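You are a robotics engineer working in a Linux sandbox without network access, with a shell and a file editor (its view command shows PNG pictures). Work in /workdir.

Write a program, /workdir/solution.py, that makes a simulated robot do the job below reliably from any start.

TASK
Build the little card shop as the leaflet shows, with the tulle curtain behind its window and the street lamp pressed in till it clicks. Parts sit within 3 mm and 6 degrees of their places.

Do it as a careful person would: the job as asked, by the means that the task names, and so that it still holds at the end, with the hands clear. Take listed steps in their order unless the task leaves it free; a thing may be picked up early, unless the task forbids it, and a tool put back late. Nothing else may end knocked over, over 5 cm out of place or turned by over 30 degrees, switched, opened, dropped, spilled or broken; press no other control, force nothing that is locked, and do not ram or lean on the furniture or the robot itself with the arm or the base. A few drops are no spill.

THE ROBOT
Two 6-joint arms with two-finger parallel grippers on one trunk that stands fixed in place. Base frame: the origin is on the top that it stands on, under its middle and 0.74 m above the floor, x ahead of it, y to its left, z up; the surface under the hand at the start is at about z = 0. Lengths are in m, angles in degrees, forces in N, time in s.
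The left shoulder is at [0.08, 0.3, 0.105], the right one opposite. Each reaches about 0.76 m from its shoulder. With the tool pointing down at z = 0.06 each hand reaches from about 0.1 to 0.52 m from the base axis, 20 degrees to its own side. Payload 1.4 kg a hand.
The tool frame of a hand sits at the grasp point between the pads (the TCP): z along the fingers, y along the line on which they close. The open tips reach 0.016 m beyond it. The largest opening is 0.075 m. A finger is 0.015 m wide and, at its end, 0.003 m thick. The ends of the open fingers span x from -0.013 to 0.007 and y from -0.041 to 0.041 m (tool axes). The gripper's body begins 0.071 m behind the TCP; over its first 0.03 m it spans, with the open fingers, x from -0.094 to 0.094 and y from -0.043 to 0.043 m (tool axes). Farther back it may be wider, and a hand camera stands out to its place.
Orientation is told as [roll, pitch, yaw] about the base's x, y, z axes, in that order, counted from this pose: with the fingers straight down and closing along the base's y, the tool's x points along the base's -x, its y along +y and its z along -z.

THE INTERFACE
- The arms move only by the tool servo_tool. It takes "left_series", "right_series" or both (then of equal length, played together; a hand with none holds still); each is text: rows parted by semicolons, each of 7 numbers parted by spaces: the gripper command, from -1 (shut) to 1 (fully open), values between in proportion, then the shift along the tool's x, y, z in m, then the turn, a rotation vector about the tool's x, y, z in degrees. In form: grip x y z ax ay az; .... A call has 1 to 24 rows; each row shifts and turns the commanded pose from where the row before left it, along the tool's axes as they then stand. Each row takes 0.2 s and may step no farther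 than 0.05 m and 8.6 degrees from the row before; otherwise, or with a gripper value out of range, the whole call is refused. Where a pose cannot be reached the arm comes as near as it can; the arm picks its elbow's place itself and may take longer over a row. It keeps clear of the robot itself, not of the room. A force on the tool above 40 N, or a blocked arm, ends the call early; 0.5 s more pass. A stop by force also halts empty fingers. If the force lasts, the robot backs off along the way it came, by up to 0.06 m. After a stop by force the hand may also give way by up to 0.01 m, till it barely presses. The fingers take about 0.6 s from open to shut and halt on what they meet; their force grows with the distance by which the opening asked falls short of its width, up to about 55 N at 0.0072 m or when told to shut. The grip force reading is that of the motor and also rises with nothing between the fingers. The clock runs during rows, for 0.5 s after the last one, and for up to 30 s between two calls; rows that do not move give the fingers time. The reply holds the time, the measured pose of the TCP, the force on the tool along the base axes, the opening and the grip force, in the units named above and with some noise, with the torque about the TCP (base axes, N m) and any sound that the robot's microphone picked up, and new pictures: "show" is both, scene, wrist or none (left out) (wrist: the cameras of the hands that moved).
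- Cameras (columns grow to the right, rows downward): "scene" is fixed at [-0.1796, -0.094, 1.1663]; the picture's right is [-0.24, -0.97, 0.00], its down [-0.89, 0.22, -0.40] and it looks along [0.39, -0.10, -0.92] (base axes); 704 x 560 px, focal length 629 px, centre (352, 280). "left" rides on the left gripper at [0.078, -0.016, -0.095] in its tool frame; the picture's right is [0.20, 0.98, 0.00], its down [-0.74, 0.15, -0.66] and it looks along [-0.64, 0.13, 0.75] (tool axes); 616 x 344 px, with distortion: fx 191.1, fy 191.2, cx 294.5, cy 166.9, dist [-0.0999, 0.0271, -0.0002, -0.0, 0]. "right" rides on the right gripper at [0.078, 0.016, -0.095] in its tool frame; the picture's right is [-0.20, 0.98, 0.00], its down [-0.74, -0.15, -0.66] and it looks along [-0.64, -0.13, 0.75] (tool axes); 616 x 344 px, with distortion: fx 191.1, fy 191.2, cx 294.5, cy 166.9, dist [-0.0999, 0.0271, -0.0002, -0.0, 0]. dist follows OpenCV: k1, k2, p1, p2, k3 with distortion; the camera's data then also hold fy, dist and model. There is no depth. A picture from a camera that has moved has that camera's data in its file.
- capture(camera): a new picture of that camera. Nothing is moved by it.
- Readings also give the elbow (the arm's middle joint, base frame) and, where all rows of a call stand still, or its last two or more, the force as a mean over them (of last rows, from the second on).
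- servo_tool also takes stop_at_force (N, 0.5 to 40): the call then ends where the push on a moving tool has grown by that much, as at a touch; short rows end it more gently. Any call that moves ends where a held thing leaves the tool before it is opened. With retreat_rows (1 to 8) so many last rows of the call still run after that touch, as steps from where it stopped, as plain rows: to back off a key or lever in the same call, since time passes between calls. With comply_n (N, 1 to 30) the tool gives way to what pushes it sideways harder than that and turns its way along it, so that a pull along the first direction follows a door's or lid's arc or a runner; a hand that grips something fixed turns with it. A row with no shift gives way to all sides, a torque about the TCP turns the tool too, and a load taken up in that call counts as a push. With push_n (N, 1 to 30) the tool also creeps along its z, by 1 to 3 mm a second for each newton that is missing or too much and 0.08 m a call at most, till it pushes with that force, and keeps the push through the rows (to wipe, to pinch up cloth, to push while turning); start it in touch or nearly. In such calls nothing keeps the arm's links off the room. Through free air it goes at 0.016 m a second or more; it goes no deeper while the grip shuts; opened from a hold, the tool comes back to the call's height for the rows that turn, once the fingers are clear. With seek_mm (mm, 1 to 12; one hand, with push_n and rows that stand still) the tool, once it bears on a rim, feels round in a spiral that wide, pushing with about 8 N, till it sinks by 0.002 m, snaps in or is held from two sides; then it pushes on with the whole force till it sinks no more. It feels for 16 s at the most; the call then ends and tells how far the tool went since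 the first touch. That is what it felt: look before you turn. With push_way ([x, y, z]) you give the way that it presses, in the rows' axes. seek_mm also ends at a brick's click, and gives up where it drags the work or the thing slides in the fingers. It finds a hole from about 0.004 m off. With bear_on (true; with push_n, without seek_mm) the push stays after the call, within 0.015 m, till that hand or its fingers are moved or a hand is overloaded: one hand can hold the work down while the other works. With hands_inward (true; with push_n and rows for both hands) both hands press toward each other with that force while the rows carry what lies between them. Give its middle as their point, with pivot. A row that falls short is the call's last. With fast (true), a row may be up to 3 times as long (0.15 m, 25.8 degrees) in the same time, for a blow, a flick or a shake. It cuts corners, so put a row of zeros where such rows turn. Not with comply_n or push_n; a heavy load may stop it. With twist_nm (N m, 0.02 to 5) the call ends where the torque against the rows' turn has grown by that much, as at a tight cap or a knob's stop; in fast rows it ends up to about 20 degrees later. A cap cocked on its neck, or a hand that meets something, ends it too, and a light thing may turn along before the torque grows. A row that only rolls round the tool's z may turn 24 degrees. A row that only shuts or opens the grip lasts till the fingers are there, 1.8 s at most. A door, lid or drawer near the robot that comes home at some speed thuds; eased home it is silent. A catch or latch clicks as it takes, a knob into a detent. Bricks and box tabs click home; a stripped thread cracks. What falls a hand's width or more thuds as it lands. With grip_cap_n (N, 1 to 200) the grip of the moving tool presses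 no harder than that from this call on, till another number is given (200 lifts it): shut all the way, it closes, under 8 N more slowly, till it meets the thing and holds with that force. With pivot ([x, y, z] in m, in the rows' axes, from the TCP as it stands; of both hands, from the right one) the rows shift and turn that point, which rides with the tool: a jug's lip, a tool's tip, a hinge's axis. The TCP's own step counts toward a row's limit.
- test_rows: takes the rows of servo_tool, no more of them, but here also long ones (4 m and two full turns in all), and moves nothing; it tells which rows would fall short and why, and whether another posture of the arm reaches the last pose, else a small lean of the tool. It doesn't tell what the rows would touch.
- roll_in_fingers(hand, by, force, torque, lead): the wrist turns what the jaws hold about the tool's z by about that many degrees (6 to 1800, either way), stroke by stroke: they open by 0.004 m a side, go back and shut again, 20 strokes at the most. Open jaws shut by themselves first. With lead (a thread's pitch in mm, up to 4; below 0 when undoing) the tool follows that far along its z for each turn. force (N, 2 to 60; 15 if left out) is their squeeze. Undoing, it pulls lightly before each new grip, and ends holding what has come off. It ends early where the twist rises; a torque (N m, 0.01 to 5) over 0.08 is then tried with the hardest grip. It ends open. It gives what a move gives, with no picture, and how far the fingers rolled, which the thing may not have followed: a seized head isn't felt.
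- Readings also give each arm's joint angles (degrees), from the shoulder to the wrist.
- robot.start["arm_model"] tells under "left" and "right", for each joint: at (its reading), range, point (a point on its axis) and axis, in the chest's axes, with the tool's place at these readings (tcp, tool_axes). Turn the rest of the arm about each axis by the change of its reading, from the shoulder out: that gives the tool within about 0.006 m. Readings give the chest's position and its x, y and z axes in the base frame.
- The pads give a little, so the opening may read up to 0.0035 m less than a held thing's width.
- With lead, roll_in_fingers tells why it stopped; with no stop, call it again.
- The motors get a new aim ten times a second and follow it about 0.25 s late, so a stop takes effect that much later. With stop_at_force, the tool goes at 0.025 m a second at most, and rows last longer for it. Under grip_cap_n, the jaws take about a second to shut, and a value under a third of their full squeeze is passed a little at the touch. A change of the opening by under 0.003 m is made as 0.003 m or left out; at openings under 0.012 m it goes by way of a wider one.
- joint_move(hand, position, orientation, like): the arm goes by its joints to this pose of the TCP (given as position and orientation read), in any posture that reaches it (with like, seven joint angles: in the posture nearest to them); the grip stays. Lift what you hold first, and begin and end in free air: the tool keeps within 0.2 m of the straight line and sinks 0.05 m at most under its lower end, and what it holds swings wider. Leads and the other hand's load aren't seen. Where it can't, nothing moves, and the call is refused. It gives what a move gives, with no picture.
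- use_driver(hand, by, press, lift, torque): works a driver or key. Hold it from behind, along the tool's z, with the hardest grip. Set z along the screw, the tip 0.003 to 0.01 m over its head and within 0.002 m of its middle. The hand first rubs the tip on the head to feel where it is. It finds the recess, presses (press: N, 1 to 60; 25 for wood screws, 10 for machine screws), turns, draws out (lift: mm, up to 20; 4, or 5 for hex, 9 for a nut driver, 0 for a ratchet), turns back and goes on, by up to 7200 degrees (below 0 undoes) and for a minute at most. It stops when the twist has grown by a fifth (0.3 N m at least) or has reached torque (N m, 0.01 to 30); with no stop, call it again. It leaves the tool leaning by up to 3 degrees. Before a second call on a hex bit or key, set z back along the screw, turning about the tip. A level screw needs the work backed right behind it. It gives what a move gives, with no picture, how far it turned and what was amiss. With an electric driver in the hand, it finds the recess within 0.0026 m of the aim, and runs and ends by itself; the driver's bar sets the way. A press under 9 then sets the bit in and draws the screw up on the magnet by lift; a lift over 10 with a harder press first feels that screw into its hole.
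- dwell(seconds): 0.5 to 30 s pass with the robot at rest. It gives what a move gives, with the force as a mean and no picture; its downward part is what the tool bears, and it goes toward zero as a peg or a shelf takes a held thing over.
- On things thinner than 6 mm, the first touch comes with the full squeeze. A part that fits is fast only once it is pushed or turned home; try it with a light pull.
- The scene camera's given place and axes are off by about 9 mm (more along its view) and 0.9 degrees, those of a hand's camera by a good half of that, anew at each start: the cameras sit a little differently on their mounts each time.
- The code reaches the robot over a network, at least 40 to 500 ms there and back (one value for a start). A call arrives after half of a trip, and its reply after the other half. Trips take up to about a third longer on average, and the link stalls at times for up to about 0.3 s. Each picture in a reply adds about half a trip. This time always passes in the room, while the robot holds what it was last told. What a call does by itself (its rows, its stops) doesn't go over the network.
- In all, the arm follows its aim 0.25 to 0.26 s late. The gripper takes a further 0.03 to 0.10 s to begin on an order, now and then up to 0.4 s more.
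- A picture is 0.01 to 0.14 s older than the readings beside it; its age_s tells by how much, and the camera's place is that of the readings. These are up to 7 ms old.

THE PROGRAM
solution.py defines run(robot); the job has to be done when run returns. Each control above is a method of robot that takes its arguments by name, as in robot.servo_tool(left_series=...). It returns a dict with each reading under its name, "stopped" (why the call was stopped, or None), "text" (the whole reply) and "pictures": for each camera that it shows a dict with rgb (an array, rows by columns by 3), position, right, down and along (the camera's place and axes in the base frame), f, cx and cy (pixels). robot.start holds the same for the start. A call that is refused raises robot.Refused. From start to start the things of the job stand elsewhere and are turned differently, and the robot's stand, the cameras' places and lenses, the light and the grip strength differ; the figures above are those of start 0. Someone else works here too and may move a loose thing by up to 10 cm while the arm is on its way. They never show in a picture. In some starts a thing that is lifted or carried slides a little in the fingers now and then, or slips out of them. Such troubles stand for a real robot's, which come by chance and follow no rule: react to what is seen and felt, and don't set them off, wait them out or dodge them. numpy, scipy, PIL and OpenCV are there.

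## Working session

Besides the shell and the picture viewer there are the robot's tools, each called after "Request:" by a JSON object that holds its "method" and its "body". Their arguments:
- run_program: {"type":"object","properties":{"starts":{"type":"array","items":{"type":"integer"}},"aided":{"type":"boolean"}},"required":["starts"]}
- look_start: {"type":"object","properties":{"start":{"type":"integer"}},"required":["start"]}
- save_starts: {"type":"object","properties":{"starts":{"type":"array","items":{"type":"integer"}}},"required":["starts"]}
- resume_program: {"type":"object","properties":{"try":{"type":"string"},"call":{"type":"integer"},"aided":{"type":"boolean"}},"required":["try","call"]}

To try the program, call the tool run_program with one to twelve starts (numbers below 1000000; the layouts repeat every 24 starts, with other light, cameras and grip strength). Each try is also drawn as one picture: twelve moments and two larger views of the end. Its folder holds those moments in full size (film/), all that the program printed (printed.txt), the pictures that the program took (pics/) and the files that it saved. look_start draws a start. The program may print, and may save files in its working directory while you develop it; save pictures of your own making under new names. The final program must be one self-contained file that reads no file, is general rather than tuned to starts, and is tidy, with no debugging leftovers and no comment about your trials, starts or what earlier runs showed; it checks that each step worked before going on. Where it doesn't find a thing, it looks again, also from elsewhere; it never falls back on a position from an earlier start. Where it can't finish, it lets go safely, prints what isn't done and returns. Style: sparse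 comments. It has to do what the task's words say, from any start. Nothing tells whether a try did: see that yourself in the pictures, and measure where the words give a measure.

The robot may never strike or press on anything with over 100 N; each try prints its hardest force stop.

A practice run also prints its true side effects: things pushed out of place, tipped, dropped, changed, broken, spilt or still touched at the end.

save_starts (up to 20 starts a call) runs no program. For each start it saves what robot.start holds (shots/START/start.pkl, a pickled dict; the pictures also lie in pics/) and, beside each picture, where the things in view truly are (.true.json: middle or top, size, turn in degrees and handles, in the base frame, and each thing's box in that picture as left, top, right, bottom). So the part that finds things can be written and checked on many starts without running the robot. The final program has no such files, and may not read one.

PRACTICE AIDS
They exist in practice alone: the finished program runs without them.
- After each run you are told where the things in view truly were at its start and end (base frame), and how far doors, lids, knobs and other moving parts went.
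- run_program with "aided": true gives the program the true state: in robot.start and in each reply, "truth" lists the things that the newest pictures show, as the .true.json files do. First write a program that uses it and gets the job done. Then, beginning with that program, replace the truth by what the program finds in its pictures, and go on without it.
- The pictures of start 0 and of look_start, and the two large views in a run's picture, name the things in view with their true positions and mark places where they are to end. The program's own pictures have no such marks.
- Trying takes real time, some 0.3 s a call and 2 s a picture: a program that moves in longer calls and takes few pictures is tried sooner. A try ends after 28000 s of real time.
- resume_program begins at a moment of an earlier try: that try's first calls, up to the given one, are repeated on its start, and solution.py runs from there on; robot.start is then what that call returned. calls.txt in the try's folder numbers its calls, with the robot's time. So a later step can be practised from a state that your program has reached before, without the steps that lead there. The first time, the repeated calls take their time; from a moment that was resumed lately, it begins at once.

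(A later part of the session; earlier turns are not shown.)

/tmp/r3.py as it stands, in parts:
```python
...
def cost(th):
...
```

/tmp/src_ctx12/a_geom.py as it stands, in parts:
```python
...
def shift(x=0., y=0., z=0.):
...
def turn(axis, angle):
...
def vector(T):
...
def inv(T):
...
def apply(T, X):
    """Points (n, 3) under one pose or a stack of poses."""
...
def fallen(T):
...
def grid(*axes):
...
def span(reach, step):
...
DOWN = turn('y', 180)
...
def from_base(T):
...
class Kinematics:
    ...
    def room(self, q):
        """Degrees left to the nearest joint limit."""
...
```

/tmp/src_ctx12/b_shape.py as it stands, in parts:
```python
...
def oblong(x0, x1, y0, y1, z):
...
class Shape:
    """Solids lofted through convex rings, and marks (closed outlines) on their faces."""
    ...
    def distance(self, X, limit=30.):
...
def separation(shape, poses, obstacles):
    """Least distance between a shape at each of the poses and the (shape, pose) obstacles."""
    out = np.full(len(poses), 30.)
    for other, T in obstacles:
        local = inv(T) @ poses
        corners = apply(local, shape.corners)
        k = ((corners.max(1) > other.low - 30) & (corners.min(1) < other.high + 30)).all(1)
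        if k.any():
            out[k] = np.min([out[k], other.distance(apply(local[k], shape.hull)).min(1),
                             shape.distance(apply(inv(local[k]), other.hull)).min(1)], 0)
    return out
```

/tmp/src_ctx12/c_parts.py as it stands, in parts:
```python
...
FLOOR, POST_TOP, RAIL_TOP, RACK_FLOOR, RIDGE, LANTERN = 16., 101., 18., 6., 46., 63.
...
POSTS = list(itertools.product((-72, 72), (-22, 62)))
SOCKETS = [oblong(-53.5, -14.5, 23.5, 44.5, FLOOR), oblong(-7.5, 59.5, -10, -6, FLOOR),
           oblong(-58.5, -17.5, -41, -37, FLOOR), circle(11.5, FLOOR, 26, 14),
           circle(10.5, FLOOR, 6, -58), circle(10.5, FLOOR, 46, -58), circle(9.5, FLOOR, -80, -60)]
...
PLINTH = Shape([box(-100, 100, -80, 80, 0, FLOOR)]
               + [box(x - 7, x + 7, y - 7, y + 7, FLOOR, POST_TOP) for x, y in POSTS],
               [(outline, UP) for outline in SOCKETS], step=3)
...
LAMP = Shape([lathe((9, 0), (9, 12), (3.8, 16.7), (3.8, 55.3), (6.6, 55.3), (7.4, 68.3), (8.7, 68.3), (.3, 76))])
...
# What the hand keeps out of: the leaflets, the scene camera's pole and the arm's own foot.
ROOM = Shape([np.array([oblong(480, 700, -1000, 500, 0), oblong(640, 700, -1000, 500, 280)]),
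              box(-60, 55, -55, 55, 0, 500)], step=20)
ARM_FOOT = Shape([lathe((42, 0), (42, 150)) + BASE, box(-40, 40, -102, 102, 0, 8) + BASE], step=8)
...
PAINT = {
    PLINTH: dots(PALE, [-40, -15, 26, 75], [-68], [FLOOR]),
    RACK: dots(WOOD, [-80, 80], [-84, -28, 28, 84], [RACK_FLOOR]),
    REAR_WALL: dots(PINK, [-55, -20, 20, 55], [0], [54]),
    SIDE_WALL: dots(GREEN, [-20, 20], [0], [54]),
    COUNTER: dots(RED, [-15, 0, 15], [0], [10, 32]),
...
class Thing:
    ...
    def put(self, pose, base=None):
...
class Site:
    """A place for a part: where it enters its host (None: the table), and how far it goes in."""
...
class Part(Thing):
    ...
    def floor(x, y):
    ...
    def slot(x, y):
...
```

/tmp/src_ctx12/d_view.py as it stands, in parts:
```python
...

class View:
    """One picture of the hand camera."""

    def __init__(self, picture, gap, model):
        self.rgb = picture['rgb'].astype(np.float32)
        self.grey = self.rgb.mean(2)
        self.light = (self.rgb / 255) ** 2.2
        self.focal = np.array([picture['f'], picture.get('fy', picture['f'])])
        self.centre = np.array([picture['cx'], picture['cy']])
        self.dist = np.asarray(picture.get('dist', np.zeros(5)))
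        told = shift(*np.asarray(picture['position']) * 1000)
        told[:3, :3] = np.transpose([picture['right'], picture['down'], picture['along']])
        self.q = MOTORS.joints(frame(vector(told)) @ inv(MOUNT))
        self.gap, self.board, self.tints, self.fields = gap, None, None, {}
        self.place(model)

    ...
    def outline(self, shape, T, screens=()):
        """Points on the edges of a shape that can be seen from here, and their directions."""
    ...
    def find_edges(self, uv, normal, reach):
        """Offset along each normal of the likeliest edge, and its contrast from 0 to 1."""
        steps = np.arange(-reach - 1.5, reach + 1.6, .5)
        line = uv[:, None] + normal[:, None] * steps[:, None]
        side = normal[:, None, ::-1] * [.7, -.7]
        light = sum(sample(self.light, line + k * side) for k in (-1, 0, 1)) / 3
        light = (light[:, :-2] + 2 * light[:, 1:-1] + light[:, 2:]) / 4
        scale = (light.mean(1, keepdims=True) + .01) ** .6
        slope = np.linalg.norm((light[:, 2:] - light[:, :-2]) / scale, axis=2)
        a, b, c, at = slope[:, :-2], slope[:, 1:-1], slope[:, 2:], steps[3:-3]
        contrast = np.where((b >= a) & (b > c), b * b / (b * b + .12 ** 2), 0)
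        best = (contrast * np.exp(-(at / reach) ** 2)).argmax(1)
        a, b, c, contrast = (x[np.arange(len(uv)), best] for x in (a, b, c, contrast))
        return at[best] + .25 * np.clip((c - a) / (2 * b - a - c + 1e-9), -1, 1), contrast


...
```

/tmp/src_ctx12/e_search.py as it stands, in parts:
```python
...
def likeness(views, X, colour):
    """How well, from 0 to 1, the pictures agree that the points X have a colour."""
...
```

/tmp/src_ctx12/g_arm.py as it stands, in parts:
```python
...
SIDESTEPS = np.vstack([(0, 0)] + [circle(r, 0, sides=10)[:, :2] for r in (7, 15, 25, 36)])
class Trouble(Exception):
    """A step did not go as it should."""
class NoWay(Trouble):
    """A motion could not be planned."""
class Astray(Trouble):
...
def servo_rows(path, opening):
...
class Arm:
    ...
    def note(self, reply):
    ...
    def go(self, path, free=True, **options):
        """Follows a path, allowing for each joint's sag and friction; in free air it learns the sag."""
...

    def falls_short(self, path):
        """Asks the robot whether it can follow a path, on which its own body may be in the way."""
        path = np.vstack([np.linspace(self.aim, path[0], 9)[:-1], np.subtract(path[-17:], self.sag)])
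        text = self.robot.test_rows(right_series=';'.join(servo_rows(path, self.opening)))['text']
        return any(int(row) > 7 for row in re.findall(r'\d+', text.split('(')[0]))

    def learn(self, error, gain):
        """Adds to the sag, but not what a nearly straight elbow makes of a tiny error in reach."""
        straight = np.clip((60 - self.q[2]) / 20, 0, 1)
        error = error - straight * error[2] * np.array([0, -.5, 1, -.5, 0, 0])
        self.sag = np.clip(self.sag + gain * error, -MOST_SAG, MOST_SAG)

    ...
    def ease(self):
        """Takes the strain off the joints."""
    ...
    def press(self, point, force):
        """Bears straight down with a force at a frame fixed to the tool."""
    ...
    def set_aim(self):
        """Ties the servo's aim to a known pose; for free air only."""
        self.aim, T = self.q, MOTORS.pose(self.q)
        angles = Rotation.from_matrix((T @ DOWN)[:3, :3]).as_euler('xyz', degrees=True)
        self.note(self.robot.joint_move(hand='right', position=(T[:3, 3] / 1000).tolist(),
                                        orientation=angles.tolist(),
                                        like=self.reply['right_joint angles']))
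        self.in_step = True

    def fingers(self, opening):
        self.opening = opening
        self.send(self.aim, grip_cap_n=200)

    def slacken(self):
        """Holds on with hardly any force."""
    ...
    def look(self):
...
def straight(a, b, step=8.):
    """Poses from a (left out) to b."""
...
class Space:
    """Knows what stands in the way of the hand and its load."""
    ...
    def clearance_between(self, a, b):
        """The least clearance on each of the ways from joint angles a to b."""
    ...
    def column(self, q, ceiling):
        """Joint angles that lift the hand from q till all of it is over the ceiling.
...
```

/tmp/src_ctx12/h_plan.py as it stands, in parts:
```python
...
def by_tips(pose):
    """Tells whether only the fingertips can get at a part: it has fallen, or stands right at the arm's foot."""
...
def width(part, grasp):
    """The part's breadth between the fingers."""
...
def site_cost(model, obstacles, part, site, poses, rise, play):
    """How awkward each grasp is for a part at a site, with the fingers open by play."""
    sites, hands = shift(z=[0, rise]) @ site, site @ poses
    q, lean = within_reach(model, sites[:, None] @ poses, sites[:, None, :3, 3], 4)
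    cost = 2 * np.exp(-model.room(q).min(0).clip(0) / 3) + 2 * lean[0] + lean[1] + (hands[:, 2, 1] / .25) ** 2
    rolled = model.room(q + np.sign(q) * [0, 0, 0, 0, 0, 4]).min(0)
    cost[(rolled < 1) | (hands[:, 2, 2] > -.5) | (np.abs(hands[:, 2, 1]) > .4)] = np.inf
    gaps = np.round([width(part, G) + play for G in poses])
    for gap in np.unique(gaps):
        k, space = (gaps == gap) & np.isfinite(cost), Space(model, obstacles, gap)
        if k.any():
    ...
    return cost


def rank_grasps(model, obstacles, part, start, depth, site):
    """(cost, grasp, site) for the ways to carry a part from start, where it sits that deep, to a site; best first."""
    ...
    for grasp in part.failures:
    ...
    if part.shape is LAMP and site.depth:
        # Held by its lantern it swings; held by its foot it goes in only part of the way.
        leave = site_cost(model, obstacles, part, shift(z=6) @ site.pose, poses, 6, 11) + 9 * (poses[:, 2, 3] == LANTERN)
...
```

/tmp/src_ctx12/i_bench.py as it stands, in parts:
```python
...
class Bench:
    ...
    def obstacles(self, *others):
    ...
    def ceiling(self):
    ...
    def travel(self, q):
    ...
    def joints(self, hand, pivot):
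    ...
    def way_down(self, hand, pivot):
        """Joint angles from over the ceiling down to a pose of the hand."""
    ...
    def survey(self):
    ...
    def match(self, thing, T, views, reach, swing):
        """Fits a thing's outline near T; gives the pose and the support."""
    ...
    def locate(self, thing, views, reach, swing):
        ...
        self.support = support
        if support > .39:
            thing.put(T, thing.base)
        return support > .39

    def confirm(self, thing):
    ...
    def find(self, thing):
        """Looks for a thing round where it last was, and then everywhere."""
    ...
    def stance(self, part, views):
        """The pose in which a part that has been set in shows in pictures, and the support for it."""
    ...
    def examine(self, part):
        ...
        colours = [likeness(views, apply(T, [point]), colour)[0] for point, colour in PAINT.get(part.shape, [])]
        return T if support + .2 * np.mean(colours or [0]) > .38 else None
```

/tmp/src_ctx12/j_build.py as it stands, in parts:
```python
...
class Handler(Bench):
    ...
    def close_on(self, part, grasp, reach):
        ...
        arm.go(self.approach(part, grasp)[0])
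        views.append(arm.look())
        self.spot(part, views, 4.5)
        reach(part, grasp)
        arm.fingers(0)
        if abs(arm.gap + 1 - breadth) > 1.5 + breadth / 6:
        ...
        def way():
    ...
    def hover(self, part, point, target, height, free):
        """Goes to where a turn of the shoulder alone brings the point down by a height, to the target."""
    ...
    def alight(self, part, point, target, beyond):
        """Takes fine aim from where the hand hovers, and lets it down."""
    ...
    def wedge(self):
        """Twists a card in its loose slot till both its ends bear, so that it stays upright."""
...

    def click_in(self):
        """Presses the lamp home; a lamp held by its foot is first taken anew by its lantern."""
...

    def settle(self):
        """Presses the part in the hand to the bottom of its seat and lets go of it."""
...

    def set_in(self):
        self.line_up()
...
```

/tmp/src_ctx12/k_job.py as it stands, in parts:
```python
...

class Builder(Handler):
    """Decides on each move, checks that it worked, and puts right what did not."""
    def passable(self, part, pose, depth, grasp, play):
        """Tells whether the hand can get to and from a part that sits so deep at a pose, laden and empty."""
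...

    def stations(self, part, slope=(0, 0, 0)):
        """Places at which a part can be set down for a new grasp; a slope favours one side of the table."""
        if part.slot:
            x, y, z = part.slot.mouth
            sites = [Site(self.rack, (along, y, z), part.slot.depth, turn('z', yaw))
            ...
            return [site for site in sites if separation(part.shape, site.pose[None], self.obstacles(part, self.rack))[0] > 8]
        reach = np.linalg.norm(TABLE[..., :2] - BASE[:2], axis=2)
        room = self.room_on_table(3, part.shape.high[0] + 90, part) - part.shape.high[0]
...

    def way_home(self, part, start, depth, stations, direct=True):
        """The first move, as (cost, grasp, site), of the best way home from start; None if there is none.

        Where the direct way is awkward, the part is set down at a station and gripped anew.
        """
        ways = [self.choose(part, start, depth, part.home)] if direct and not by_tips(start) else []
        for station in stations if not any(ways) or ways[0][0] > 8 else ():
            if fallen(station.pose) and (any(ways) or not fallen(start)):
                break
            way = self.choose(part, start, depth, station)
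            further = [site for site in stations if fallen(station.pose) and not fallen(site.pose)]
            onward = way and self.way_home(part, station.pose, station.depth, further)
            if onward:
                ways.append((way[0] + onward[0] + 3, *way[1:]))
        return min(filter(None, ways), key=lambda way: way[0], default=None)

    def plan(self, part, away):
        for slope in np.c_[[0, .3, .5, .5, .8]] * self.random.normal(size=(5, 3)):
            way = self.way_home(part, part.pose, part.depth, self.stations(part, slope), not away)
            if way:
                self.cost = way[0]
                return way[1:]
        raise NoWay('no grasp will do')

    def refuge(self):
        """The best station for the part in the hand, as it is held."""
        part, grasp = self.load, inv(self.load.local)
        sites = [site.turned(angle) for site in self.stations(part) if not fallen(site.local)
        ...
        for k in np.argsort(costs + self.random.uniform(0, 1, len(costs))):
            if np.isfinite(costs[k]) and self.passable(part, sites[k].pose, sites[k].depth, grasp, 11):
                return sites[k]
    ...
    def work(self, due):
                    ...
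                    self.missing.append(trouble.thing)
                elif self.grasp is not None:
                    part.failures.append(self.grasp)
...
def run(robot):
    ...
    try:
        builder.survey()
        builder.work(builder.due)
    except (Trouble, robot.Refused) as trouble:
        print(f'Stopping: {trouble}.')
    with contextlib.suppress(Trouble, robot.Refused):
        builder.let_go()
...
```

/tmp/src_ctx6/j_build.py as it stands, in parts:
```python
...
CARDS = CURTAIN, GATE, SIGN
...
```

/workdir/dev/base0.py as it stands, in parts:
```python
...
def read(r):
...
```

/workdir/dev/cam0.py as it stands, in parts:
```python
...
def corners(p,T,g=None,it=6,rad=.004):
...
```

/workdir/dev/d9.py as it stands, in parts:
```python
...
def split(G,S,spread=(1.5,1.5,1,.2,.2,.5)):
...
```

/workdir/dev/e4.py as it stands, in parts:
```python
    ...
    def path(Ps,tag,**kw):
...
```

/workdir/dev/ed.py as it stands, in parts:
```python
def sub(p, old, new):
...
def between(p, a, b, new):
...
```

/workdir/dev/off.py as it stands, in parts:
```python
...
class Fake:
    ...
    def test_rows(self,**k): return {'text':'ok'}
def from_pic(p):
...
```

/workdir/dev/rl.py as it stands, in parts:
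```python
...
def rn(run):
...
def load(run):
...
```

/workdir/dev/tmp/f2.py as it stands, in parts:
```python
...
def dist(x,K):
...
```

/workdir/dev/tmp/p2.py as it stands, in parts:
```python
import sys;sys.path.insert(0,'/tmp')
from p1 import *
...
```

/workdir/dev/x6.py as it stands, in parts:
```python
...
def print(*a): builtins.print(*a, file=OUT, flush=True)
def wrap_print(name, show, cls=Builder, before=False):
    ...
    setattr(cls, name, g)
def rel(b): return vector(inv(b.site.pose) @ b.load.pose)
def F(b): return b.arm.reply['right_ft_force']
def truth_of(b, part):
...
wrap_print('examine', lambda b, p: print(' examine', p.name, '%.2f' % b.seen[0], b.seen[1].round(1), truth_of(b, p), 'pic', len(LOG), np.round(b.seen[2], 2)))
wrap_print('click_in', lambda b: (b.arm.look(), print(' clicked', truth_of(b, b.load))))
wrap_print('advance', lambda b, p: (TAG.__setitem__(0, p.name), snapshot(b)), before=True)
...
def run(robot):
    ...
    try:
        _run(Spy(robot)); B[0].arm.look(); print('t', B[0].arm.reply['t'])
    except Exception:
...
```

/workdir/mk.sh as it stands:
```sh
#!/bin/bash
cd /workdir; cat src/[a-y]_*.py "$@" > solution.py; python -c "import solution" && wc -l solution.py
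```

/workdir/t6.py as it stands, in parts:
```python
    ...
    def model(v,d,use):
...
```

View /tmp/o.png

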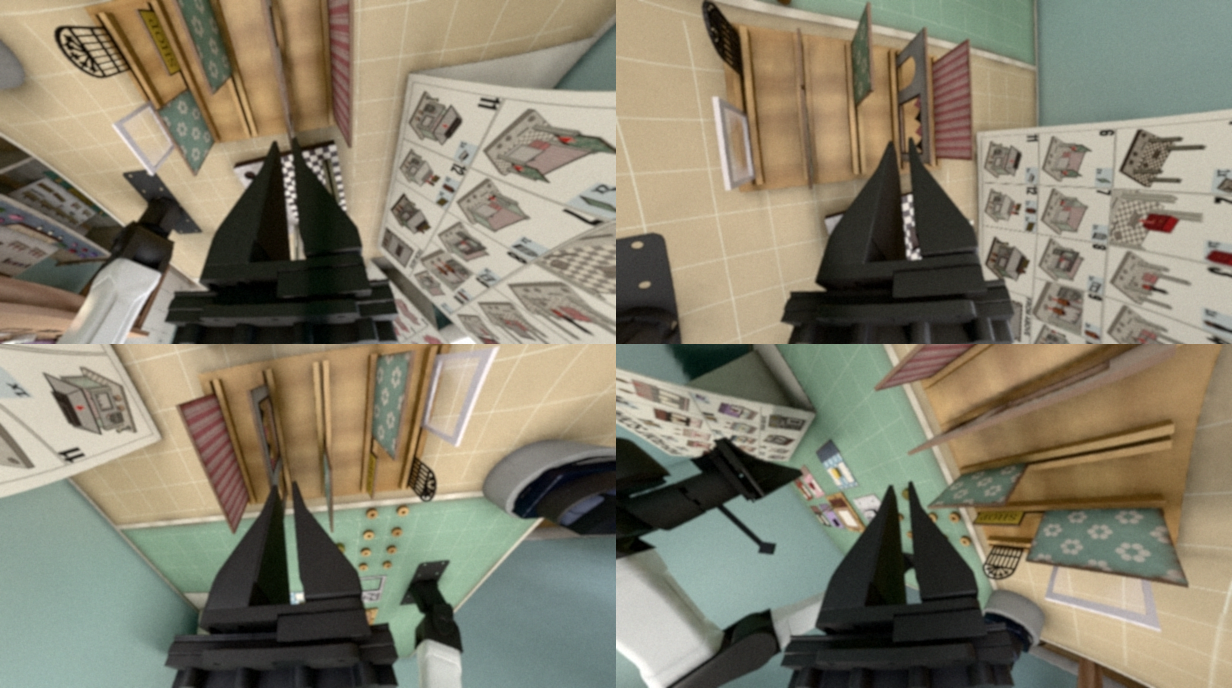

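```bash
cd /workdir && cat dev/tmp/e1.py; cat > dev/tmp/e3.py <<'E'
import sys;sys.path.insert(0,'/workdir/dev')
from off import *
def blur(g):
    a,b=(np.percentile(np.hypot(*np.gradient(x)),99.5) for x in (g,cv2.GaussianBlur(g,(0,0),1.5)))
    return b/a
for s in range(30,42):
    f=sorted(glob.glob(f'/workdir/runs/043_start{s}/pics/*right.png'))[1:120:4]
    b=[blur(cv2.imread(x).astype(np.float32).mean(2)) for x in f]
    print(s,np.round(np.percentile(b,[0,20,50,80,100]),2))
E
python dev/tmp/e3.py
```

```text
import sys;sys.path.insert(0,'/workdir/dev')
from off import *
import re
for run in sys.argv[1:]:
    L,V=load(run);t=open(f'/workdir/runs/{rn(run)}/dev.txt').read()
    for m in re.finditer(r' examine (.*?) ([\d.]+) \[.*pic (\d+) (\d+)',t):
        name,n,k=m[1],int(m[3]),int(m[4])
        b=from_pic(L[n-1]);views=[V[i] for i in range(n-k,n)];o=[]
        for p in b.parts:
            if p.shape not in (COUNTER,DRESS_FORM,POT,CHIMNEY): continue
            if p.name!=name:
                if p.seated or p.shape is CHIMNEY and not b.by['roof'].seated: continue
                old=p.base,p.local;p.put(p.home.pose,p.home.host)
                if np.linalg.norm((p.pose-b.by[name].pose)[:2,3])>70: p.base,p.local=old;continue
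            T,s=b.stance(p,views)
            c=np.mean([likeness(views,apply(T,[x]),col)[0] for x,col in PAINT[p.shape]])*(k+.5)/k
            o.append('%s%s %.2f %.2f'%('*' if p.name==name else '',p.name,s,c))
            if p.name!=name: p.base,p.local=old
        if o: print(run,k,' | '.join(o))
30 [0.44 0.45 0.47 0.48 0.5 ]
31 [0.34 0.37 0.38 0.39 0.47]
32 [0.47 0.5  0.52 0.54 0.61]
33 [0.37 0.38 0.4  0.41 0.45]
34 [0.59 0.63 0.63 0.65 0.65]
35 [0.35 0.37 0.38 0.41 0.42]
36 [0.51 0.53 0.55 0.57 0.62]
37 [0.38 0.43 0.45 0.47 0.52]
38 [0.5  0.53 0.54 0.56 0.61]
39 [0.44 0.47 0.49 0.5  0.55]
40 [0.43 0.45 0.47 0.5  0.52]
41 [0.36 0.38 0.38 0.4  0.45]
```

```bash
cd /workdir/dev && cat > /tmp/e.py <<'E'
from ed import *
sub('d_view.py',"""        self.light = (self.rgb / 255) ** 2.2
""","""        self.light = (self.rgb / 255) ** 2.2
        self.sharpness = steepest(self.grey) / steepest(cv2.GaussianBlur(self.grey, (0, 0), 1.5))
""")
sub('d_view.py',"""class View:""","""def steepest(image):
    return np.percentile(np.hypot(*np.gradient(image)), 99.5) + 1e-3


class View:""")
sub('d_view.py',"b * b / (b * b + .12 ** 2)","b * b / (b * b + (.05 * self.sharpness) ** 2)")
E
PYTHONPATH=. python /tmp/e.py; cd ..; ./mk.sh; cat > dev/tmp/e4.py <<'E'
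import sys;sys.path.insert(0,'/workdir/dev')
from off import *
def one(run):
    L,V=load(run);t=open(f'/workdir/runs/{rn(run)}/dev.txt').read();R={};rng=np.random.default_rng(0)
    def both(key,f,views):
        new=f();old=[v.sharpness for v in views]
        for v in views: v.sharpness=2.4
        R.setdefault(key,[]).append((f(),new))
        for v,o in zip(views,old): v.sharpness=o
    for m in list(re.finditer(r' locate (.*?) (\d+) ([\d.]+) \[',t))[8:60:2]:
        n=int(m[2]);b=from_pic(L[n]);th=b.rack if m[1]=='rack' else b.by[m[1]]
        if th.base is not None or float(m[3])<.3: continue
        k='rack' if th is b.rack else 'part';a=rng.uniform(0,6.3)
        both(k,lambda:b.match(th,th.pose,[V[n]],1.5,0)[1],[V[n]])
        both(k+'0',lambda:b.match(th,shift(30*np.cos(a),30*np.sin(a))@th.pose,[V[n]],1.5 if k=='rack' else 9,0)[1],[V[n]])
    for m in list(re.finditer(r' examine (gate) ([\d.]+) \[.*pic (\d+) (\d+)',t))[:5]:
        n,k=int(m[3]),int(m[4]);b=from_pic(L[n-1]);views=[V[i] for i in range(n-k,n)]
        both('gate',lambda:b.stance(b.by['gate'],views)[1],views)
    for m in list(re.finditer(r' examine (curtain) ([\d.]+) \[.*pic (\d+) (\d+)',t))[:2]:
        n,k=int(m[3]),int(m[4]);b=from_pic(L[n-1]);views=[V[i] for i in range(n-k,n)];g=b.by['gate']
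        if g.seated: continue
        g.put(g.home.pose,b.plinth);both('gate0',lambda:b.stance(g,views)[1],views)
    return run+' %.1f '%V[40].sharpness+' | '.join('%s %.2f>%.2f'%(k,*(np.max if '0' in k else np.min)(v,0)) for k,v in sorted(R.items()))
from multiprocessing import Pool
with Pool(2) as P:
    for l in P.imap(one,sys.argv[1:]): print(l,flush=True)
E
time python dev/tmp/e4.py 43_{30,31,32,33,36,38,39,41}
```

```text
1982 solution.py
43_30 2.1 gate 0.59>0.60 | gate0 0.37>0.38 | part 0.63>0.65 | part0 0.29>0.30 | rack 0.56>0.57 | rack0 0.36>0.37
43_31 2.5 gate 0.60>0.59 | gate0 0.37>0.35 | part 0.68>0.67 | part0 0.39>0.39 | rack 0.61>0.59 | rack0 0.66>0.66
43_32 1.9 gate 0.45>0.45 | gate0 0.30>0.33 | part 0.40>0.34 | part0 0.37>0.40 | rack 0.52>0.54 | rack0 0.53>0.55
43_33 2.4 gate 0.48>0.47 | gate0 0.31>0.31 | part 0.63>0.62 | part0 0.39>0.37 | rack 0.44>0.43 | rack0 0.37>0.37
43_36 1.7 gate 0.54>0.55 | gate0 0.34>0.37 | part 0.12>0.16 | part0 0.29>0.35 | rack 0.44>0.49 | rack0 0.26>0.30
43_38 1.7 gate 0.36>0.39 | gate0 0.49>0.51 | part 0.62>0.66 | part0 0.27>0.27 | rack 0.36>0.38 | rack0 0.60>0.61
43_39 2.0 gate 0.50>0.50 | gate0 0.33>0.34 | part 0.14>0.16 | part0 0.27>0.29 | rack 0.57>0.58 | rack0 0.39>0.40
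43_41 2.2 gate 0.56>0.56 | gate0 0.43>0.43 | part 0.68>0.68 | part0 0.42>0.41 | rack 0.54>0.52 | rack0 0.59>0.58
real	0m31.300s
user	0m57.301s
sys	0m3.193s
```

```bash
cd /workdir && grep -h '^Trouble\|^Stopping' runs/0[34]*/dev.txt runs/035*/printed.txt | sed 's/stopped in row [0-9]*//' | cut -c1-90 | sort | uniq -c | sort -rn; grep -l 'not where' runs/*/dev.txt runs/*/printed.txt
```

```text
     11 Trouble with the sign: no place to look from.
      9 Trouble with the dress form: no grasp will do.
      7 Trouble with the right pot: no grasp will do.
      7 Trouble with the gate: no grasp will do.
      7 Trouble with the front wall: no grasp will do.
      7 Trouble with the chimney: no grasp will do.
      6 Trouble with the rear wall: the rear wall is nowhere to be seen.
      6 Trouble with the gate: the gate is nowhere to be seen.
      6 Trouble with the dress form: the dress form is not where it was.
      5 Trouble with the front wall: no place to look from.
      5 Trouble with the dress form: the dress form is nowhere to be seen.
      4 Trouble with the lamp: the lamp is not where it was.
      4 Trouble with the lamp: it did not click.
      3 Trouble with the roof: the roof is not where it was.
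      3 Trouble with the left wall: the rack is not where it was.
      3 Trouble with the left wall: the left wall is nowhere to be seen.
      3 Trouble with the gate:  (right hand): the force on the tool changed by as much as was aske
      3 Trouble with the counter:  (right hand): the held thing left the tool; the commanded pose 
      3 Stopping: the gate could not be set in.
      3 Stopping: the dress form could not be set in.
      2 Trouble with the left pot: the left pot is not where it was.
      2 Trouble with the lamp: the plinth is not where it was.
      2 Trouble with the gate: out of reach.
      2 Trouble with the front wall: out of reach.
      2 Stopping: the front wall could not be set in.
      1 Trouble with the roof: the fingers did not close on it.
      1 Trouble with the roof: it would not go in.
      1 Trouble with the right wall: the plinth is not where it was.
      1 Trouble with the right pot: the right pot is not where it was.
      1 Trouble with the right pot: the plinth is not where it was.
      1 Trouble with the rear wall: the rack is not where it was.
      1 Trouble with the rear wall: it would not go in.
      1 Trouble with the rear wall:  (right hand): the held thing left the tool; the commanded pos
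      1 Trouble with the left wall:  (right hand): the force on the tool changed by as much as was
      1 Trouble with the lamp:  (right hand): the held thing left the tool; the commanded pose is 
      1 Trouble with the gate: the rack is not where it was.
      1 Trouble with the gate: the plinth is not where it was.
      1 Trouble with the gate: the hand did not get where it was sent.
      1 Trouble with the front wall: it would not go in.
      1 Trouble with the dress form: the hand did not get where it was sent.
      1 Trouble with the dress form: it would not go in.
      1 Trouble with the counter: the hand did not get where it was sent.
      1 Trouble with the counter: the fingers did not close on it.
      1 Trouble with the counter: the counter is not where it was.
      1 Stopping: the sign could not be set in.
      1 Stopping: the right pot could not be set in.
      1 Stopping: the rear wall could not be set in.
      1 Stopping: the counter could not be set in.
      1 Stopping: the chimney could not be set in.
runs/022_start11/dev.txt
runs/022_start3/dev.txt
runs/026_start15/dev.txt
runs/026_start21/dev.txt
runs/026_start4/dev.txt
runs/026_start6/dev.txt
runs/032_start23/dev.txt
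runs/032_start4/dev.txt
runs/032_start9/dev.txt
runs/033_start21/dev.txt
runs/036_start28/dev.txt
runs/040_start2/dev.txt
runs/043_start36/dev.txt
runs/043_start37/dev.txt
runs/043_start38/dev.txt
runs/043_start39/dev.txt
runs/043_start41/dev.txt
runs/044_start36/dev.txt
runs/045_start36/dev.txt
runs/035_start29/printed.txt
```

```bash
cd /workdir && awk '/^== roof/{f=1} /^== chimney/{f=0} f' runs/043_start41/dev.txt | cut -c1-130 | grep -v 'lower [12]' | head -60; echo;  awk '/^== roof/{f=1} /^== chimney/{f=0} f' runs/043_start37/dev.txt | cut -c1-130 | head -14
```

```text
== roof cost 0.4 tilt -15 [ 0.  0. 47.] to [  0.  20. 101.] pic 158 call 601
   locate roof 158 0.76 [ 388.51 -669.16   -0.14 -101.44]
   locate roof 159 0.41 [ 388.49 -669.18   -0.21 -101.48]
   take [ 1.09  0.23  0.04  0.12  0.48 -0.51] [ 1.09  0.23  0.04  0.12  0.48 -0.51]
   gap 29.3 force 58 call 612
   lower -4 [ 0.26  0.48  4.38  0.74 -0.33  0.34] F [1.0, 0.0, 5.9]
   lower -4 [ 1.11 -0.21  4.07  0.64 -0.32  0.42] F [1.6, 0.3, 6.0]
   lower -4 [ 0.29  3.3   4.15  0.25 -0.25  0.22] F [1.4, -0.8, 7.7]
   lower -4 [-0.31  0.24  4.3   0.54 -0.24  0.19] F [1.0, -1.1, 6.9]
   lower -4 [ 1.08 -0.24  4.56  0.74 -0.63  0.35] F [1.6, -1.1, 6.9]
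   lower -4 [-1.72 -0.28  4.19  0.74 -0.45  0.15] F [-1.4, -0.3, 5.5]
   lower -4 [-0.65  0.17  4.38  0.83 -0.54  0.27] F [0.9, -1.0, 6.0]
   lower -4 [ 0.21 -1.74  4.18  0.45 -0.33  0.27] F [2.6, -0.6, 6.9]
   lower -4 [ 3.54 -1.01  3.85  0.54 -0.31  0.09] F [1.8, -0.2, 9.7]
   lower -4 [-3.16 -0.23  4.22  0.64 -0.47 -0.08] F [0.0, -0.5, 6.1]
   lower -4 [ 1.48  1.25  3.7   0.45 -0.33  0.07] F [3.3, -1.4, 6.2]
   lower -4 [-1.86 -1.75  3.99  0.64 -0.45  0.12] F [1.5, -1.5, 6.8]
   lower -4 [-0.96  1.36  3.62  0.54 -0.35  0.09] F [1.6, -0.5, 8.6]
   lower -4 [ 1.76 -1.16  3.74  0.83 -0.32  0.17] F [0.0, 0.4, 4.3]
   lower -4 [ 5.28  0.    3.93  0.74 -0.5   0.34] F [2.4, -0.4, 7.2]
   lower -4 [-4.73 -0.38  3.63  0.55 -0.37  0.3 ] F [2.3, -1.0, 8.0]
Trouble with the roof: it would not go in.
 recover 764 170
   plinth [ 269.11 -434.41    0.43  -88.72] [ 64.   154.33  75.78  54.     7.56]
   load 174 0.18 0.25 [ 0.    0.5  -0.25] 
   load 175 0.20 0.27 [0.   0.75 0.  ] 
   lower -3 [ 7.27 -6.82  1.76 -0.46 -0.97  0.08] F [1.1, -0.2, 3.0]
   plinth [ 269.83 -433.58   -0.22  -88.71] [66.   92.38 71.09 54.    6.48]
== roof cost 0.8 tilt -5 [-15.   0.  47.] to [  0.  20. 101.] pic 177 call 786
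   locate roof 177 0.29 [ 294.   -696.      0.    -14.42]
   locate roof 179 0.35 [ 294.   -696.      0.    -14.42]
Trouble with the roof: the roof is not where it was.
 recover 793 180
   search roof 0.79 0.58 tilt 0
   locate roof 185 0.66 [ 354.47 -719.2     1.5   -14.88]
   plinth [ 269.8  -433.76    0.02  -88.64] 0.67
== roof cost 1.1 tilt -15 [-15.   0.  47.] to [  0.  20. 101.] pic 187 call 810
   locate roof 187 0.79 [ 354.5  -718.79    1.09  -14.86]
   locate roof 188 0.77 [ 355.03 -719.21    0.5   -14.73]
   take [ 0.54  0.15  0.63 -0.1   0.38  0.03] [ 0.54  0.15  0.63 -0.1   0.38  0.03]
   gap 29.2 force 58 call 825
   lower -4 [ 0.16  1.12  0.26  0.35 -0.34  0.17] F [1.8, -0.9, 4.6]
   press 6 [-0.59  1.14 -0.32  0.35 -0.04  0.17] F [0.9, -1.1, 6.8]
 examine roof 0.80 [-0.7  0.9  0.1 -0.1 -0.1  0.2] TRUE [-1.27  1.06 -0.    0.  ] tilt 0 pic 195 1

== roof cost 0.2 tilt -10 [ 0.  0. 47.] to [  0.  20. 101.] pic 202 call 958
   locate roof 202 0.76 [ 363.64 -635.79   -1.04   91.14]
   locate roof 203 0.42 [ 363.63 -635.61   -0.7    91.1 ]
Trouble with the roof: the fingers did not close on it.
 recover 965 204
   plinth [ 302.13 -386.22   -0.09 -179.83] [57.   88.49 36.72 35.    7.28]
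== roof cost 0.8 tilt -10 [15.  0. 47.] to [  0.  20. 101.] pic 205 call 971
   locate roof 205 0.14 [ 363.63 -635.61   -0.7    91.1 ]
   locate roof 207 0.16 [ 363.63 -635.61   -0.7    91.1 ]
Trouble with the roof: the roof is not where it was.
 recover 978 208
   search roof 0.79 0.64 tilt 0
   locate roof 213 0.54 [ 284.19 -585.31    0.12   90.77]
   plinth [ 302.58 -385.73   -0.08 -179.93] [ 66.   121.23  49.06  39.     8.52]
```

```bash
cd /workdir && cat > dev/tmp/e5.py <<'E'
import sys;sys.path.insert(0,'/workdir/dev')
from off import *
def one(run):
    L,V=load(run);t=open(f'/workdir/runs/{rn(run)}/dev.txt').read();o=[];rng=np.random.default_rng(0);N=[]
    for m in re.finditer(r' locate (.*?) (\d+) ([\d.]+) \[[^\n]*\n   locate \1 (\d+) [^\n]*\n(   take|Trouble with the roof)',t):
        n=int(m[4])
        if m[1]=='rack' or n>=len(L): continue
        b=from_pic(L[n]);th=b.by[m[1]];th.dropped=bool(fallen(th.pose))
        def f(T):
            T,s=b.match(th,T,[V[n]],4.5,4.5);return s,np.mean([likeness([V[n]],apply(T,[x]),col)[0] for x,col in PAINT[th.shape]])
        o.append('%s %.2f/%.2f'%(m[1][:4],*f(th.pose)))
        # null: the same hand-relative pose in a picture of another pick-up
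        for j in rng.choice([int(x) for x in re.findall(r' locate (?!rack|%s).*? (\d+) [^\n]*\n   take'%m[1].split()[0],t)],2):
            if j>=len(L) or L[j]['tag'][-3:]==m[1][-3:]: continue
            v=View(dict(L[n],rgb=L[j]['rgb']),V[n].gap,b.arm.model);N.append(b.match(th,shift(0,25)@th.pose,[v],4.5,4.5)[1])
    return run+' '+' '.join(o)+'  null %.2f %.2f'%(np.median(N),max(N))
from multiprocessing import Pool
with Pool(2) as P:
    for l in P.imap(one,sys.argv[1:]): print(l.replace('0.','.'),flush=True)
E
time python dev/tmp/e5.py 43_{30,31,32,33,35,36,37,38,39,40,41} 42_2 36_28 36_29
```

```text
43_30 coun .73/.50 dres .65/.51 left .65/.21 righ .69/.15 lamp .77/.18 roof .80/.51 chim .84/.34  null .15 .36
43_31 coun .84/.47 dres .63/.38 left .70/.23 righ .69/.26 lamp .78/.17 roof .83/.46 chim .79/.49  null .17 .27
43_32 coun .71/.54 dres .72/.53 left .75/.27 righ .63/.26 lamp .78/.21 roof .81/.45 chim .84/.53  null .17 .33
43_33 coun .66/.27 dres .60/.49 left .69/.25 righ .67/.25 lamp .77/.12 roof .79/.45 chim .81/.40  null .19 .35
43_35 coun .74/.29 dres .66/.48 left .71/.07  null .19 .21
43_36 coun .64/.47 dres .72/.37 left .65/.25 righ .72/.22 lamp .76/.13 lamp .79/.19 lamp .81/.17 lamp .80/.19 lamp .79/.20 lamp .75/.08 roof .73/.42  null .17 .43
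43_37 coun .83/.30 dres .66/.48 left .71/.28 righ .71/.30 lamp .77/.10 roof .23/.10 roof .21/.06 roof .81/.46 chim .85/.27  null .11 .36
43_38 coun .77/.53 dres .66/.49 left .67/.25 righ .73/.28 lamp .76/.12  null .16 .26
43_39 coun .79/.09 dres .74/.50 left .71/.24 righ .78/.22 lamp .78/.13 lamp .84/.20 lamp .83/.19 lamp .84/.18 roof .79/.50 chim .88/.30  null .18 .43multiprocessing.pool.RemoteTraceback: 
"""
Traceback (most recent call last):
  File "/workdir/dev/tmp/e5.py", line 13, in one
    for j in rng.choice([int(x) for x in re.findall(r' locate (?!rack|%s).*? (\d+) [^\n]*\n   take'%m[1].split()[0],t)],2):
             ~~~~~~~~~~^^^^^^^^^^^^^^^^^^^^^^^^^^^^^^^^^^^^^^^^^^^^^^^^^^^^^^^^^^^^^^^^^^^^^^^^^^^^^^^^^^^^^^^^^^^^^^^^^^^
  File "numpy/random/_generator.pyx", line 869, in numpy.random._generator.Generator.choice
ValueError: a cannot be empty unless no samples are taken
"""

The above exception was the direct cause of the following exception:

Traceback (most recent call last):
  File "/workdir/dev/tmp/e5.py", line 19, in <module>
    for l in P.imap(one,sys.argv[1:]): print(l.replace('0.','.'),flush=True)
             ~~~~~~^^^^^^^^^^^^^^^^^^
ValueError: a cannot be empty unless no samples are taken

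real	0m11.258s
user	0m19.150s
sys	0m2.126s
```

```bash
cd /workdir/dev && cat > /tmp/e.py <<'E'
from ed import *
sub('c_parts.py',"""ROOM = Shape([np.array([oblong(480, 700, -1000, 500, 0), oblong(640, 700, -1000, 500, 280)]),""",
"""ROOM = Shape([np.array([oblong(x, 700, -1000, 500, z) for x, z in ((515, 0), (515, 60), (640, 280))]),""")
between('g_arm.py',"    def falls_short","    def learn",'''    def falls_short(self, route, way):
        """Asks the robot whether its own body bars a way that begins at the end of a route."""
        route = route[np.linspace(0, len(route) - 1, 10).astype(int)]
        rows = servo_rows(np.vstack([self.aim, route, way[-14:] - self.sag]), self.opening)
        text = self.robot.test_rows(right_series=';'.join(rows))['text']
        return any(int(row) > len(route) for row in re.findall(r'\\d+', text.split('(')[0]))

''')
between('g_arm.py',"        self.note(self.robot.joint_move","    def fingers",'''        with contextlib.suppress(self.robot.Refused):
            self.note(self.robot.joint_move(hand='right', position=(T[:3, 3] / 1000).tolist(),
                                            orientation=angles.tolist(), like=self.reply['right_joint angles']))
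            self.in_step = True

''')
sub('h_plan.py',"""    rolled = model.room(q + np.sign(q) * [0, 0, 0, 0, 0, 4]).min(0)
    cost[(rolled < 1) | (hands""","""    cost += 3 * (1 - model.room(q + np.sign(q) * [0, 0, 0, 0, 0, 4]).min(0)).clip(0)
    cost[np.isnan(q).any((0, 2)) | (hands""")
between('h_plan.py',"        # Held by its lantern","    else:\n        leave",'''        # It goes in held by its foot, with the fingertips just over the floor.
        leave = site_cost(model, obstacles, part, shift(z=6) @ site.pose, poses, 6, 11)
        leave[poses[:, 2, 3] == LANTERN] = np.inf
''')
between('j_build.py',"    def click_in","    def settle",'''    def loosen(self):
        self.arm.ease()
        self.arm.ease()
        if self.load.slot:
            self.arm.slacken()
        self.arm.fingers(self.grip + 11)

    def click_in(self):
        """Presses the lamp home with the fingertips on its foot, as it would tip if pressed from higher up."""
        arm, lamp = self.arm, self.load
        seat, over = lamp.pose, lamp.local @ shift(z=-12)
        self.loosen()
        self.load, arm.clicked = None, False
        lamp.put(self.site.pose, self.plinth)
        self.hover(lamp, over, seat, 4, True)
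        self.alight(lamp, over, seat, 0)
        arm.fingers(13)
        for force in range(8, 39, 5):
            if not arm.clicked and np.linalg.norm((arm.pose @ over - seat)[:2, 3]) < 10:
                arm.press(shift(z=15), force)
        self.load = lamp

    def release(self):
        part, site = self.load, self.site
        self.loosen()
        self.load, part.base, part.local = None, site.host, site.local
        part.seated, part.dropped = site.host is part.home.host, bool(fallen(site.local))
        part.settings += part.seated

''')
E
PYTHONPATH=. python /tmp/e.py
```

```text
(no output)
```

```bash
cd /workdir/dev && cat > /tmp/e.py <<'E'
from ed import *
between('j_build.py',"    def loosen","    def set_in",'''    def loosen(self, part):
        self.arm.ease()
        self.arm.ease()
        if part.slot:
            self.arm.slacken()
        self.arm.fingers(self.grip + 11)

    def click_in(self, lamp):
        """Presses the lamp home with the fingertips on its foot, as it would tip if pressed from higher up."""
        arm = self.arm
        point = inv(arm.pose) @ lamp.pose @ shift(z=-12)
        self.hover(lamp, point, lamp.pose, 4, True)
        self.alight(lamp, point, lamp.pose, 0)
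        arm.fingers(13)
        for force in range(8, 39, 5):
            if not arm.clicked and np.linalg.norm((arm.pose @ point - lamp.pose)[:2, 3]) < 10:
                arm.press(shift(z=15), force)
        self.loosen(lamp)
        if not arm.clicked:
            raise Trouble('it did not click')

    def settle(self):
        """Presses the part in the hand to the bottom of its seat and lets go of it."""
        part, site = self.load, self.site
        if site.depth:
            self.arm.press(part.local, 6)
        if part.shape in CARDS and site.host is not self.rack:
            self.wedge()
        self.loosen(part)
        self.load, part.base, part.local = None, site.host, site.local
        if part.shape is LAMP and site.depth:
            self.click_in(part)
        part.seated, part.dropped = site.host is part.home.host, bool(fallen(site.local))
        part.settings += part.seated
        self.unchecked += [part] * bool(site.depth)
        self.shaken |= part.seated
        self.rise()

''')
sub('j_build.py',"""        views.append(arm.look())
        self.spot""","""        views.append(arm.look())
        if part.base is None and self.match(part, part.pose, views[-1:], 4.5, 4.5)[1] < .46:
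            raise Astray(part)
        self.spot""")
sub('i_bench.py',"""        if support > .39:
            thing.put(T, thing.base)
        return support > .39
""","""        there = support > (.3 if thing is self.rack else .39)
        if there:
            thing.put(T, thing.base)
        return there
""")
sub('i_bench.py',"np.mean(colours or [0])","np.mean(colours or [.5])")
between('k_job.py',"class Builder","    def stations",'''NO_WAY = np.inf, None, None


class Builder(Handler):
    """Decides on each move, checks that it worked, and puts right what did not."""

    def __init__(self, robot):
        super().__init__(robot)
        self.hindrances = {}

    def make_room(self):
        """Slides the plinth a little by a post where the arm's foot would keep the hand from a socket."""
        arm, poses = self.arm, shift(*SIDESTEPS.T) @ self.plinth.pose
        room = ARM_FOOT.distance(apply(poses, [outline.mean(0) for outline in SOCKETS]), 45.).min(1)
        best = (room + 10 * separation(PLINTH, poses, self.obstacles(self.plinth)).clip(max=4)).argmax()
        if room[best] < room[0] + 5:
            return
        post = max(self.plinth.pose @ shift(*np.transpose(POSTS), 70), key=from_base)
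        hands = post @ turn('z', range(0, 360, 90)) @ DOWN
        hand = hands[np.nanargmin(np.abs(arm.model.joints(hands)[:, 5]))]
        arm.opening = 40
        way = self.way_down(hand, hand[:3, 3])
        self.travel(way[0])
        arm.go(way, stop_at_force=15)
        arm.fingers(0)
        arm.go(arm.model.joints(straight(arm.pose, shift(*SIDESTEPS[best]) @ arm.pose, 3)), False, stop_at_force=15)
        arm.ease()
        arm.fingers(40)
        self.rise()
        self.plinth.put(poses[best])
        self.find(self.plinth)

    def hindrance(self, part, pose, depth, grasp, play):
        """The cost of getting to a part that sits so deep at a pose, with the fingers open by play, and away again."""
        arm, hand, breadth, around = self.arm, pose @ grasp, width(part, grasp), self.obstacles(part)
        laden = Space(arm.model, around, breadth + max(play, 11), (part.shape, inv(grasp)))
        empty = Space(arm.model, around + [(part.shape, pose)], breadth + max(play, 11))
        try:
            for space, rise in ((laden, depth + 8), (empty, 0)):
                way = space.column(self.joints(shift(z=rise) @ hand, pose[:3, 3] + [0, 0, rise]), self.ceiling() + 12)
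                if len(way) > 1 and space.clearance_between(way[:-1], way[1:]).min() < 1:
                    return np.inf
            if from_base(hand) > 200:
                return 0
            route = empty.route(arm.q, way[-1], self.ceiling())
        except NoWay:
            return np.inf
        if not self.load and abs(arm.opening - breadth - play) > 3:
            arm.fingers(breadth + play)
        return 20 * arm.falls_short(route, way[::-1])

    def choose(self, part, start, depth, site):
        """The best (cost, grasp, site) for carrying a part from start to a site."""
        best = NO_WAY
        for cost, grasp, turned in rank_grasps(self.arm.model, self.obstacles(part), part, start, depth, site):
            for pose, deep, play in ((start, depth, part.play), (turned.pose, site.depth, 0)):
                key = *(pose @ grasp).round(2).ravel(), play
                if cost < best[0] and key not in self.hindrances:
                    self.hindrances[key] = self.hindrance(part, pose, deep, grasp, play)
                cost += self.hindrances.get(key, 0)
            if cost < best[0]:
                best = cost, grasp, turned
        return best

''')
between('k_job.py',"            x, y, z = part.slot.mouth","        reach = np","""            spots = sorted(grid(span(60, 15), span(112, 56), [RAIL_TOP]), key=lambda spot: math.dist(spot, part.slot.mouth))
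            sites = [Site(self.rack, spot, part.slot.depth, turn('z', yaw))
                     for spot in spots for yaw in range(0, 360 // part.turns, 180)]
            free = separation(part.shape, np.array([site.pose for site in sites]), self.obstacles(part, self.rack)) > 8
            return list(itertools.compress(sites, free))
""")
between('k_job.py',"    def way_home","    def refuge",'''    def way_home(self, part, start, depth, stations, direct=True):
        """The first move, as (cost, grasp, site), of the best way home from start.

        Where the direct way is awkward, the part is set down at a station and gripped anew.
        """
        best = self.choose(part, start, depth, part.home) if direct and not by_tips(start) else NO_WAY
        for n, station in enumerate(stations):
            if best[0] < 8 + n / 8 or fallen(station.pose) and (best[0] < 20 or not fallen(start)):
                break
            cost, grasp, site = self.choose(part, start, depth, station)
            if cost + 3 < best[0]:
                further = [other for other in stations if fallen(station.pose) and not fallen(other.pose)]
                cost += self.way_home(part, station.pose, station.depth, further)[0]
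            if cost + 3 < best[0]:
                best = cost + 3, grasp, site
        return best

    def plan(self, part, away):
        self.hindrances = {}
        for slope in np.c_[[0, .3, .5, .5, .8]] * self.random.normal(size=(5, 3)):
            cost, grasp, site = self.way_home(part, part.pose, part.depth, self.stations(part, slope), not away)
            if site:
                self.cost = cost
                return grasp, site
        raise NoWay('no grasp will do')

''')
sub('k_job.py',"and self.passable(part, sites[k].pose, sites[k].depth, grasp, 11):","and not self.hindrance(part, sites[k].pose, sites[k].depth, grasp, 0):")
sub('k_job.py',"                elif self.grasp is not None:","                if self.grasp is not None:")
sub('k_job.py',"""        builder.survey()
""","""        builder.survey()
        builder.make_room()
""")
sub('k_job.py',"""    except (Trouble, robot.Refused) as trouble:""","""    except Exception as trouble:""")
sub('k_job.py',"""suppress(Trouble, robot.Refused):""","""suppress(Exception):""")
between('b_shape.py',"        k = ((corners.max(1)","    return out\n\n" if 0 else None,'''        near = np.flatnonzero(((corners.max(1) > other.low - 30) & (corners.min(1) < other.high + 30)).all(1))
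        for k in (near[i:i + 40] for i in range(0, len(near), 40)):
            out[k] = np.min([out[k], other.distance(apply(local[k], shape.hull)).min(1),
                             shape.distance(apply(inv(local[k]), other.hull)).min(1)], 0)
    return out
''')
sub('dev/hook.py',"wrap_print('click_in', lambda b: (b.arm.look(), print(' clicked', truth_of(b, b.load))))","wrap_print('click_in', lambda b, l: (b.arm.look(), print(' clicked', truth_of(b, l))))")
sub('dev/hook.py',"def rel(b): return vector(inv(b.site.pose) @ b.load.pose)","def rel(b): return vector(inv(b.site.pose) @ (b.load.pose if b.load else b.arm.pose))")
E
grep -c "click_in" hook.py x6.py; sed -i "s#sub('dev/hook.py'#sub('dev/x6.py'#" /tmp/e.py; PYTHONPATH=. python /tmp/e.py; sed -i "s/print('t', B\[0\].arm.reply\['t'\])/import resource; print('t', B[0].arm.reply['t'], 'MB', resource.getrusage(0).ru_maxrss \/\/ 1024, 'cpu %.0f' % time.process_time())/" x6.py; cd ..; ./mk.sh; sed -i "s#sys.path.insert(0,'/tmp')#sys.path.insert(0,'/workdir/dev/tmp')#" dev/tmp/p2.py; time python dev/tmp/p2.py $(seq 0 23)
```

```text
hook.py:0
x6.py:1
2020 solution.py
0   14s 1
1   17s 2
2 dress form 8.0 t-0 >[ 150. -678.] 178 | dress form 0.0 t-0 | front wall 7.3 t-0  21s 8
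3   17s 4
4   17s 3
5 front wall 5.7 t-0  19s 6
6 front wall 5.4 t-0  20s 5
7   19s 4
8   16s 1
9   17s 9
10   21s 4
11 left pot 7.0 t15 | right pot 8.1 t10  28s 8
12   17s 2
13   16s 5
14 chimney ?  16s 2
15   15s 5
16 front wall 7.7 t5 >[30. 56.] 180 | front wall 1.8 t-10  25s 3
17   20s 3
18 front wall 5.4 t-0  20s 6
19 front wall 6.7 t-15  20s 6
20 front wall 5.4 t-0 | sign 6.2 t-15  17s 7
21 front wall 6.5 t-0 >[15. 56.] 180 | front wall 1.9 t-10  24s 2
22   15s 2
23 lamp 10.8 t-35 >[ 348. -456.] 122 | lamp 0.8 t-0  15s 6
real	3m49.409s
user	7m31.319s
sys	0m1.317s
```

```bash
cd /workdir && ./mk.sh dev/hook.py dev/x6.py
```

```text
2164 solution.py
```

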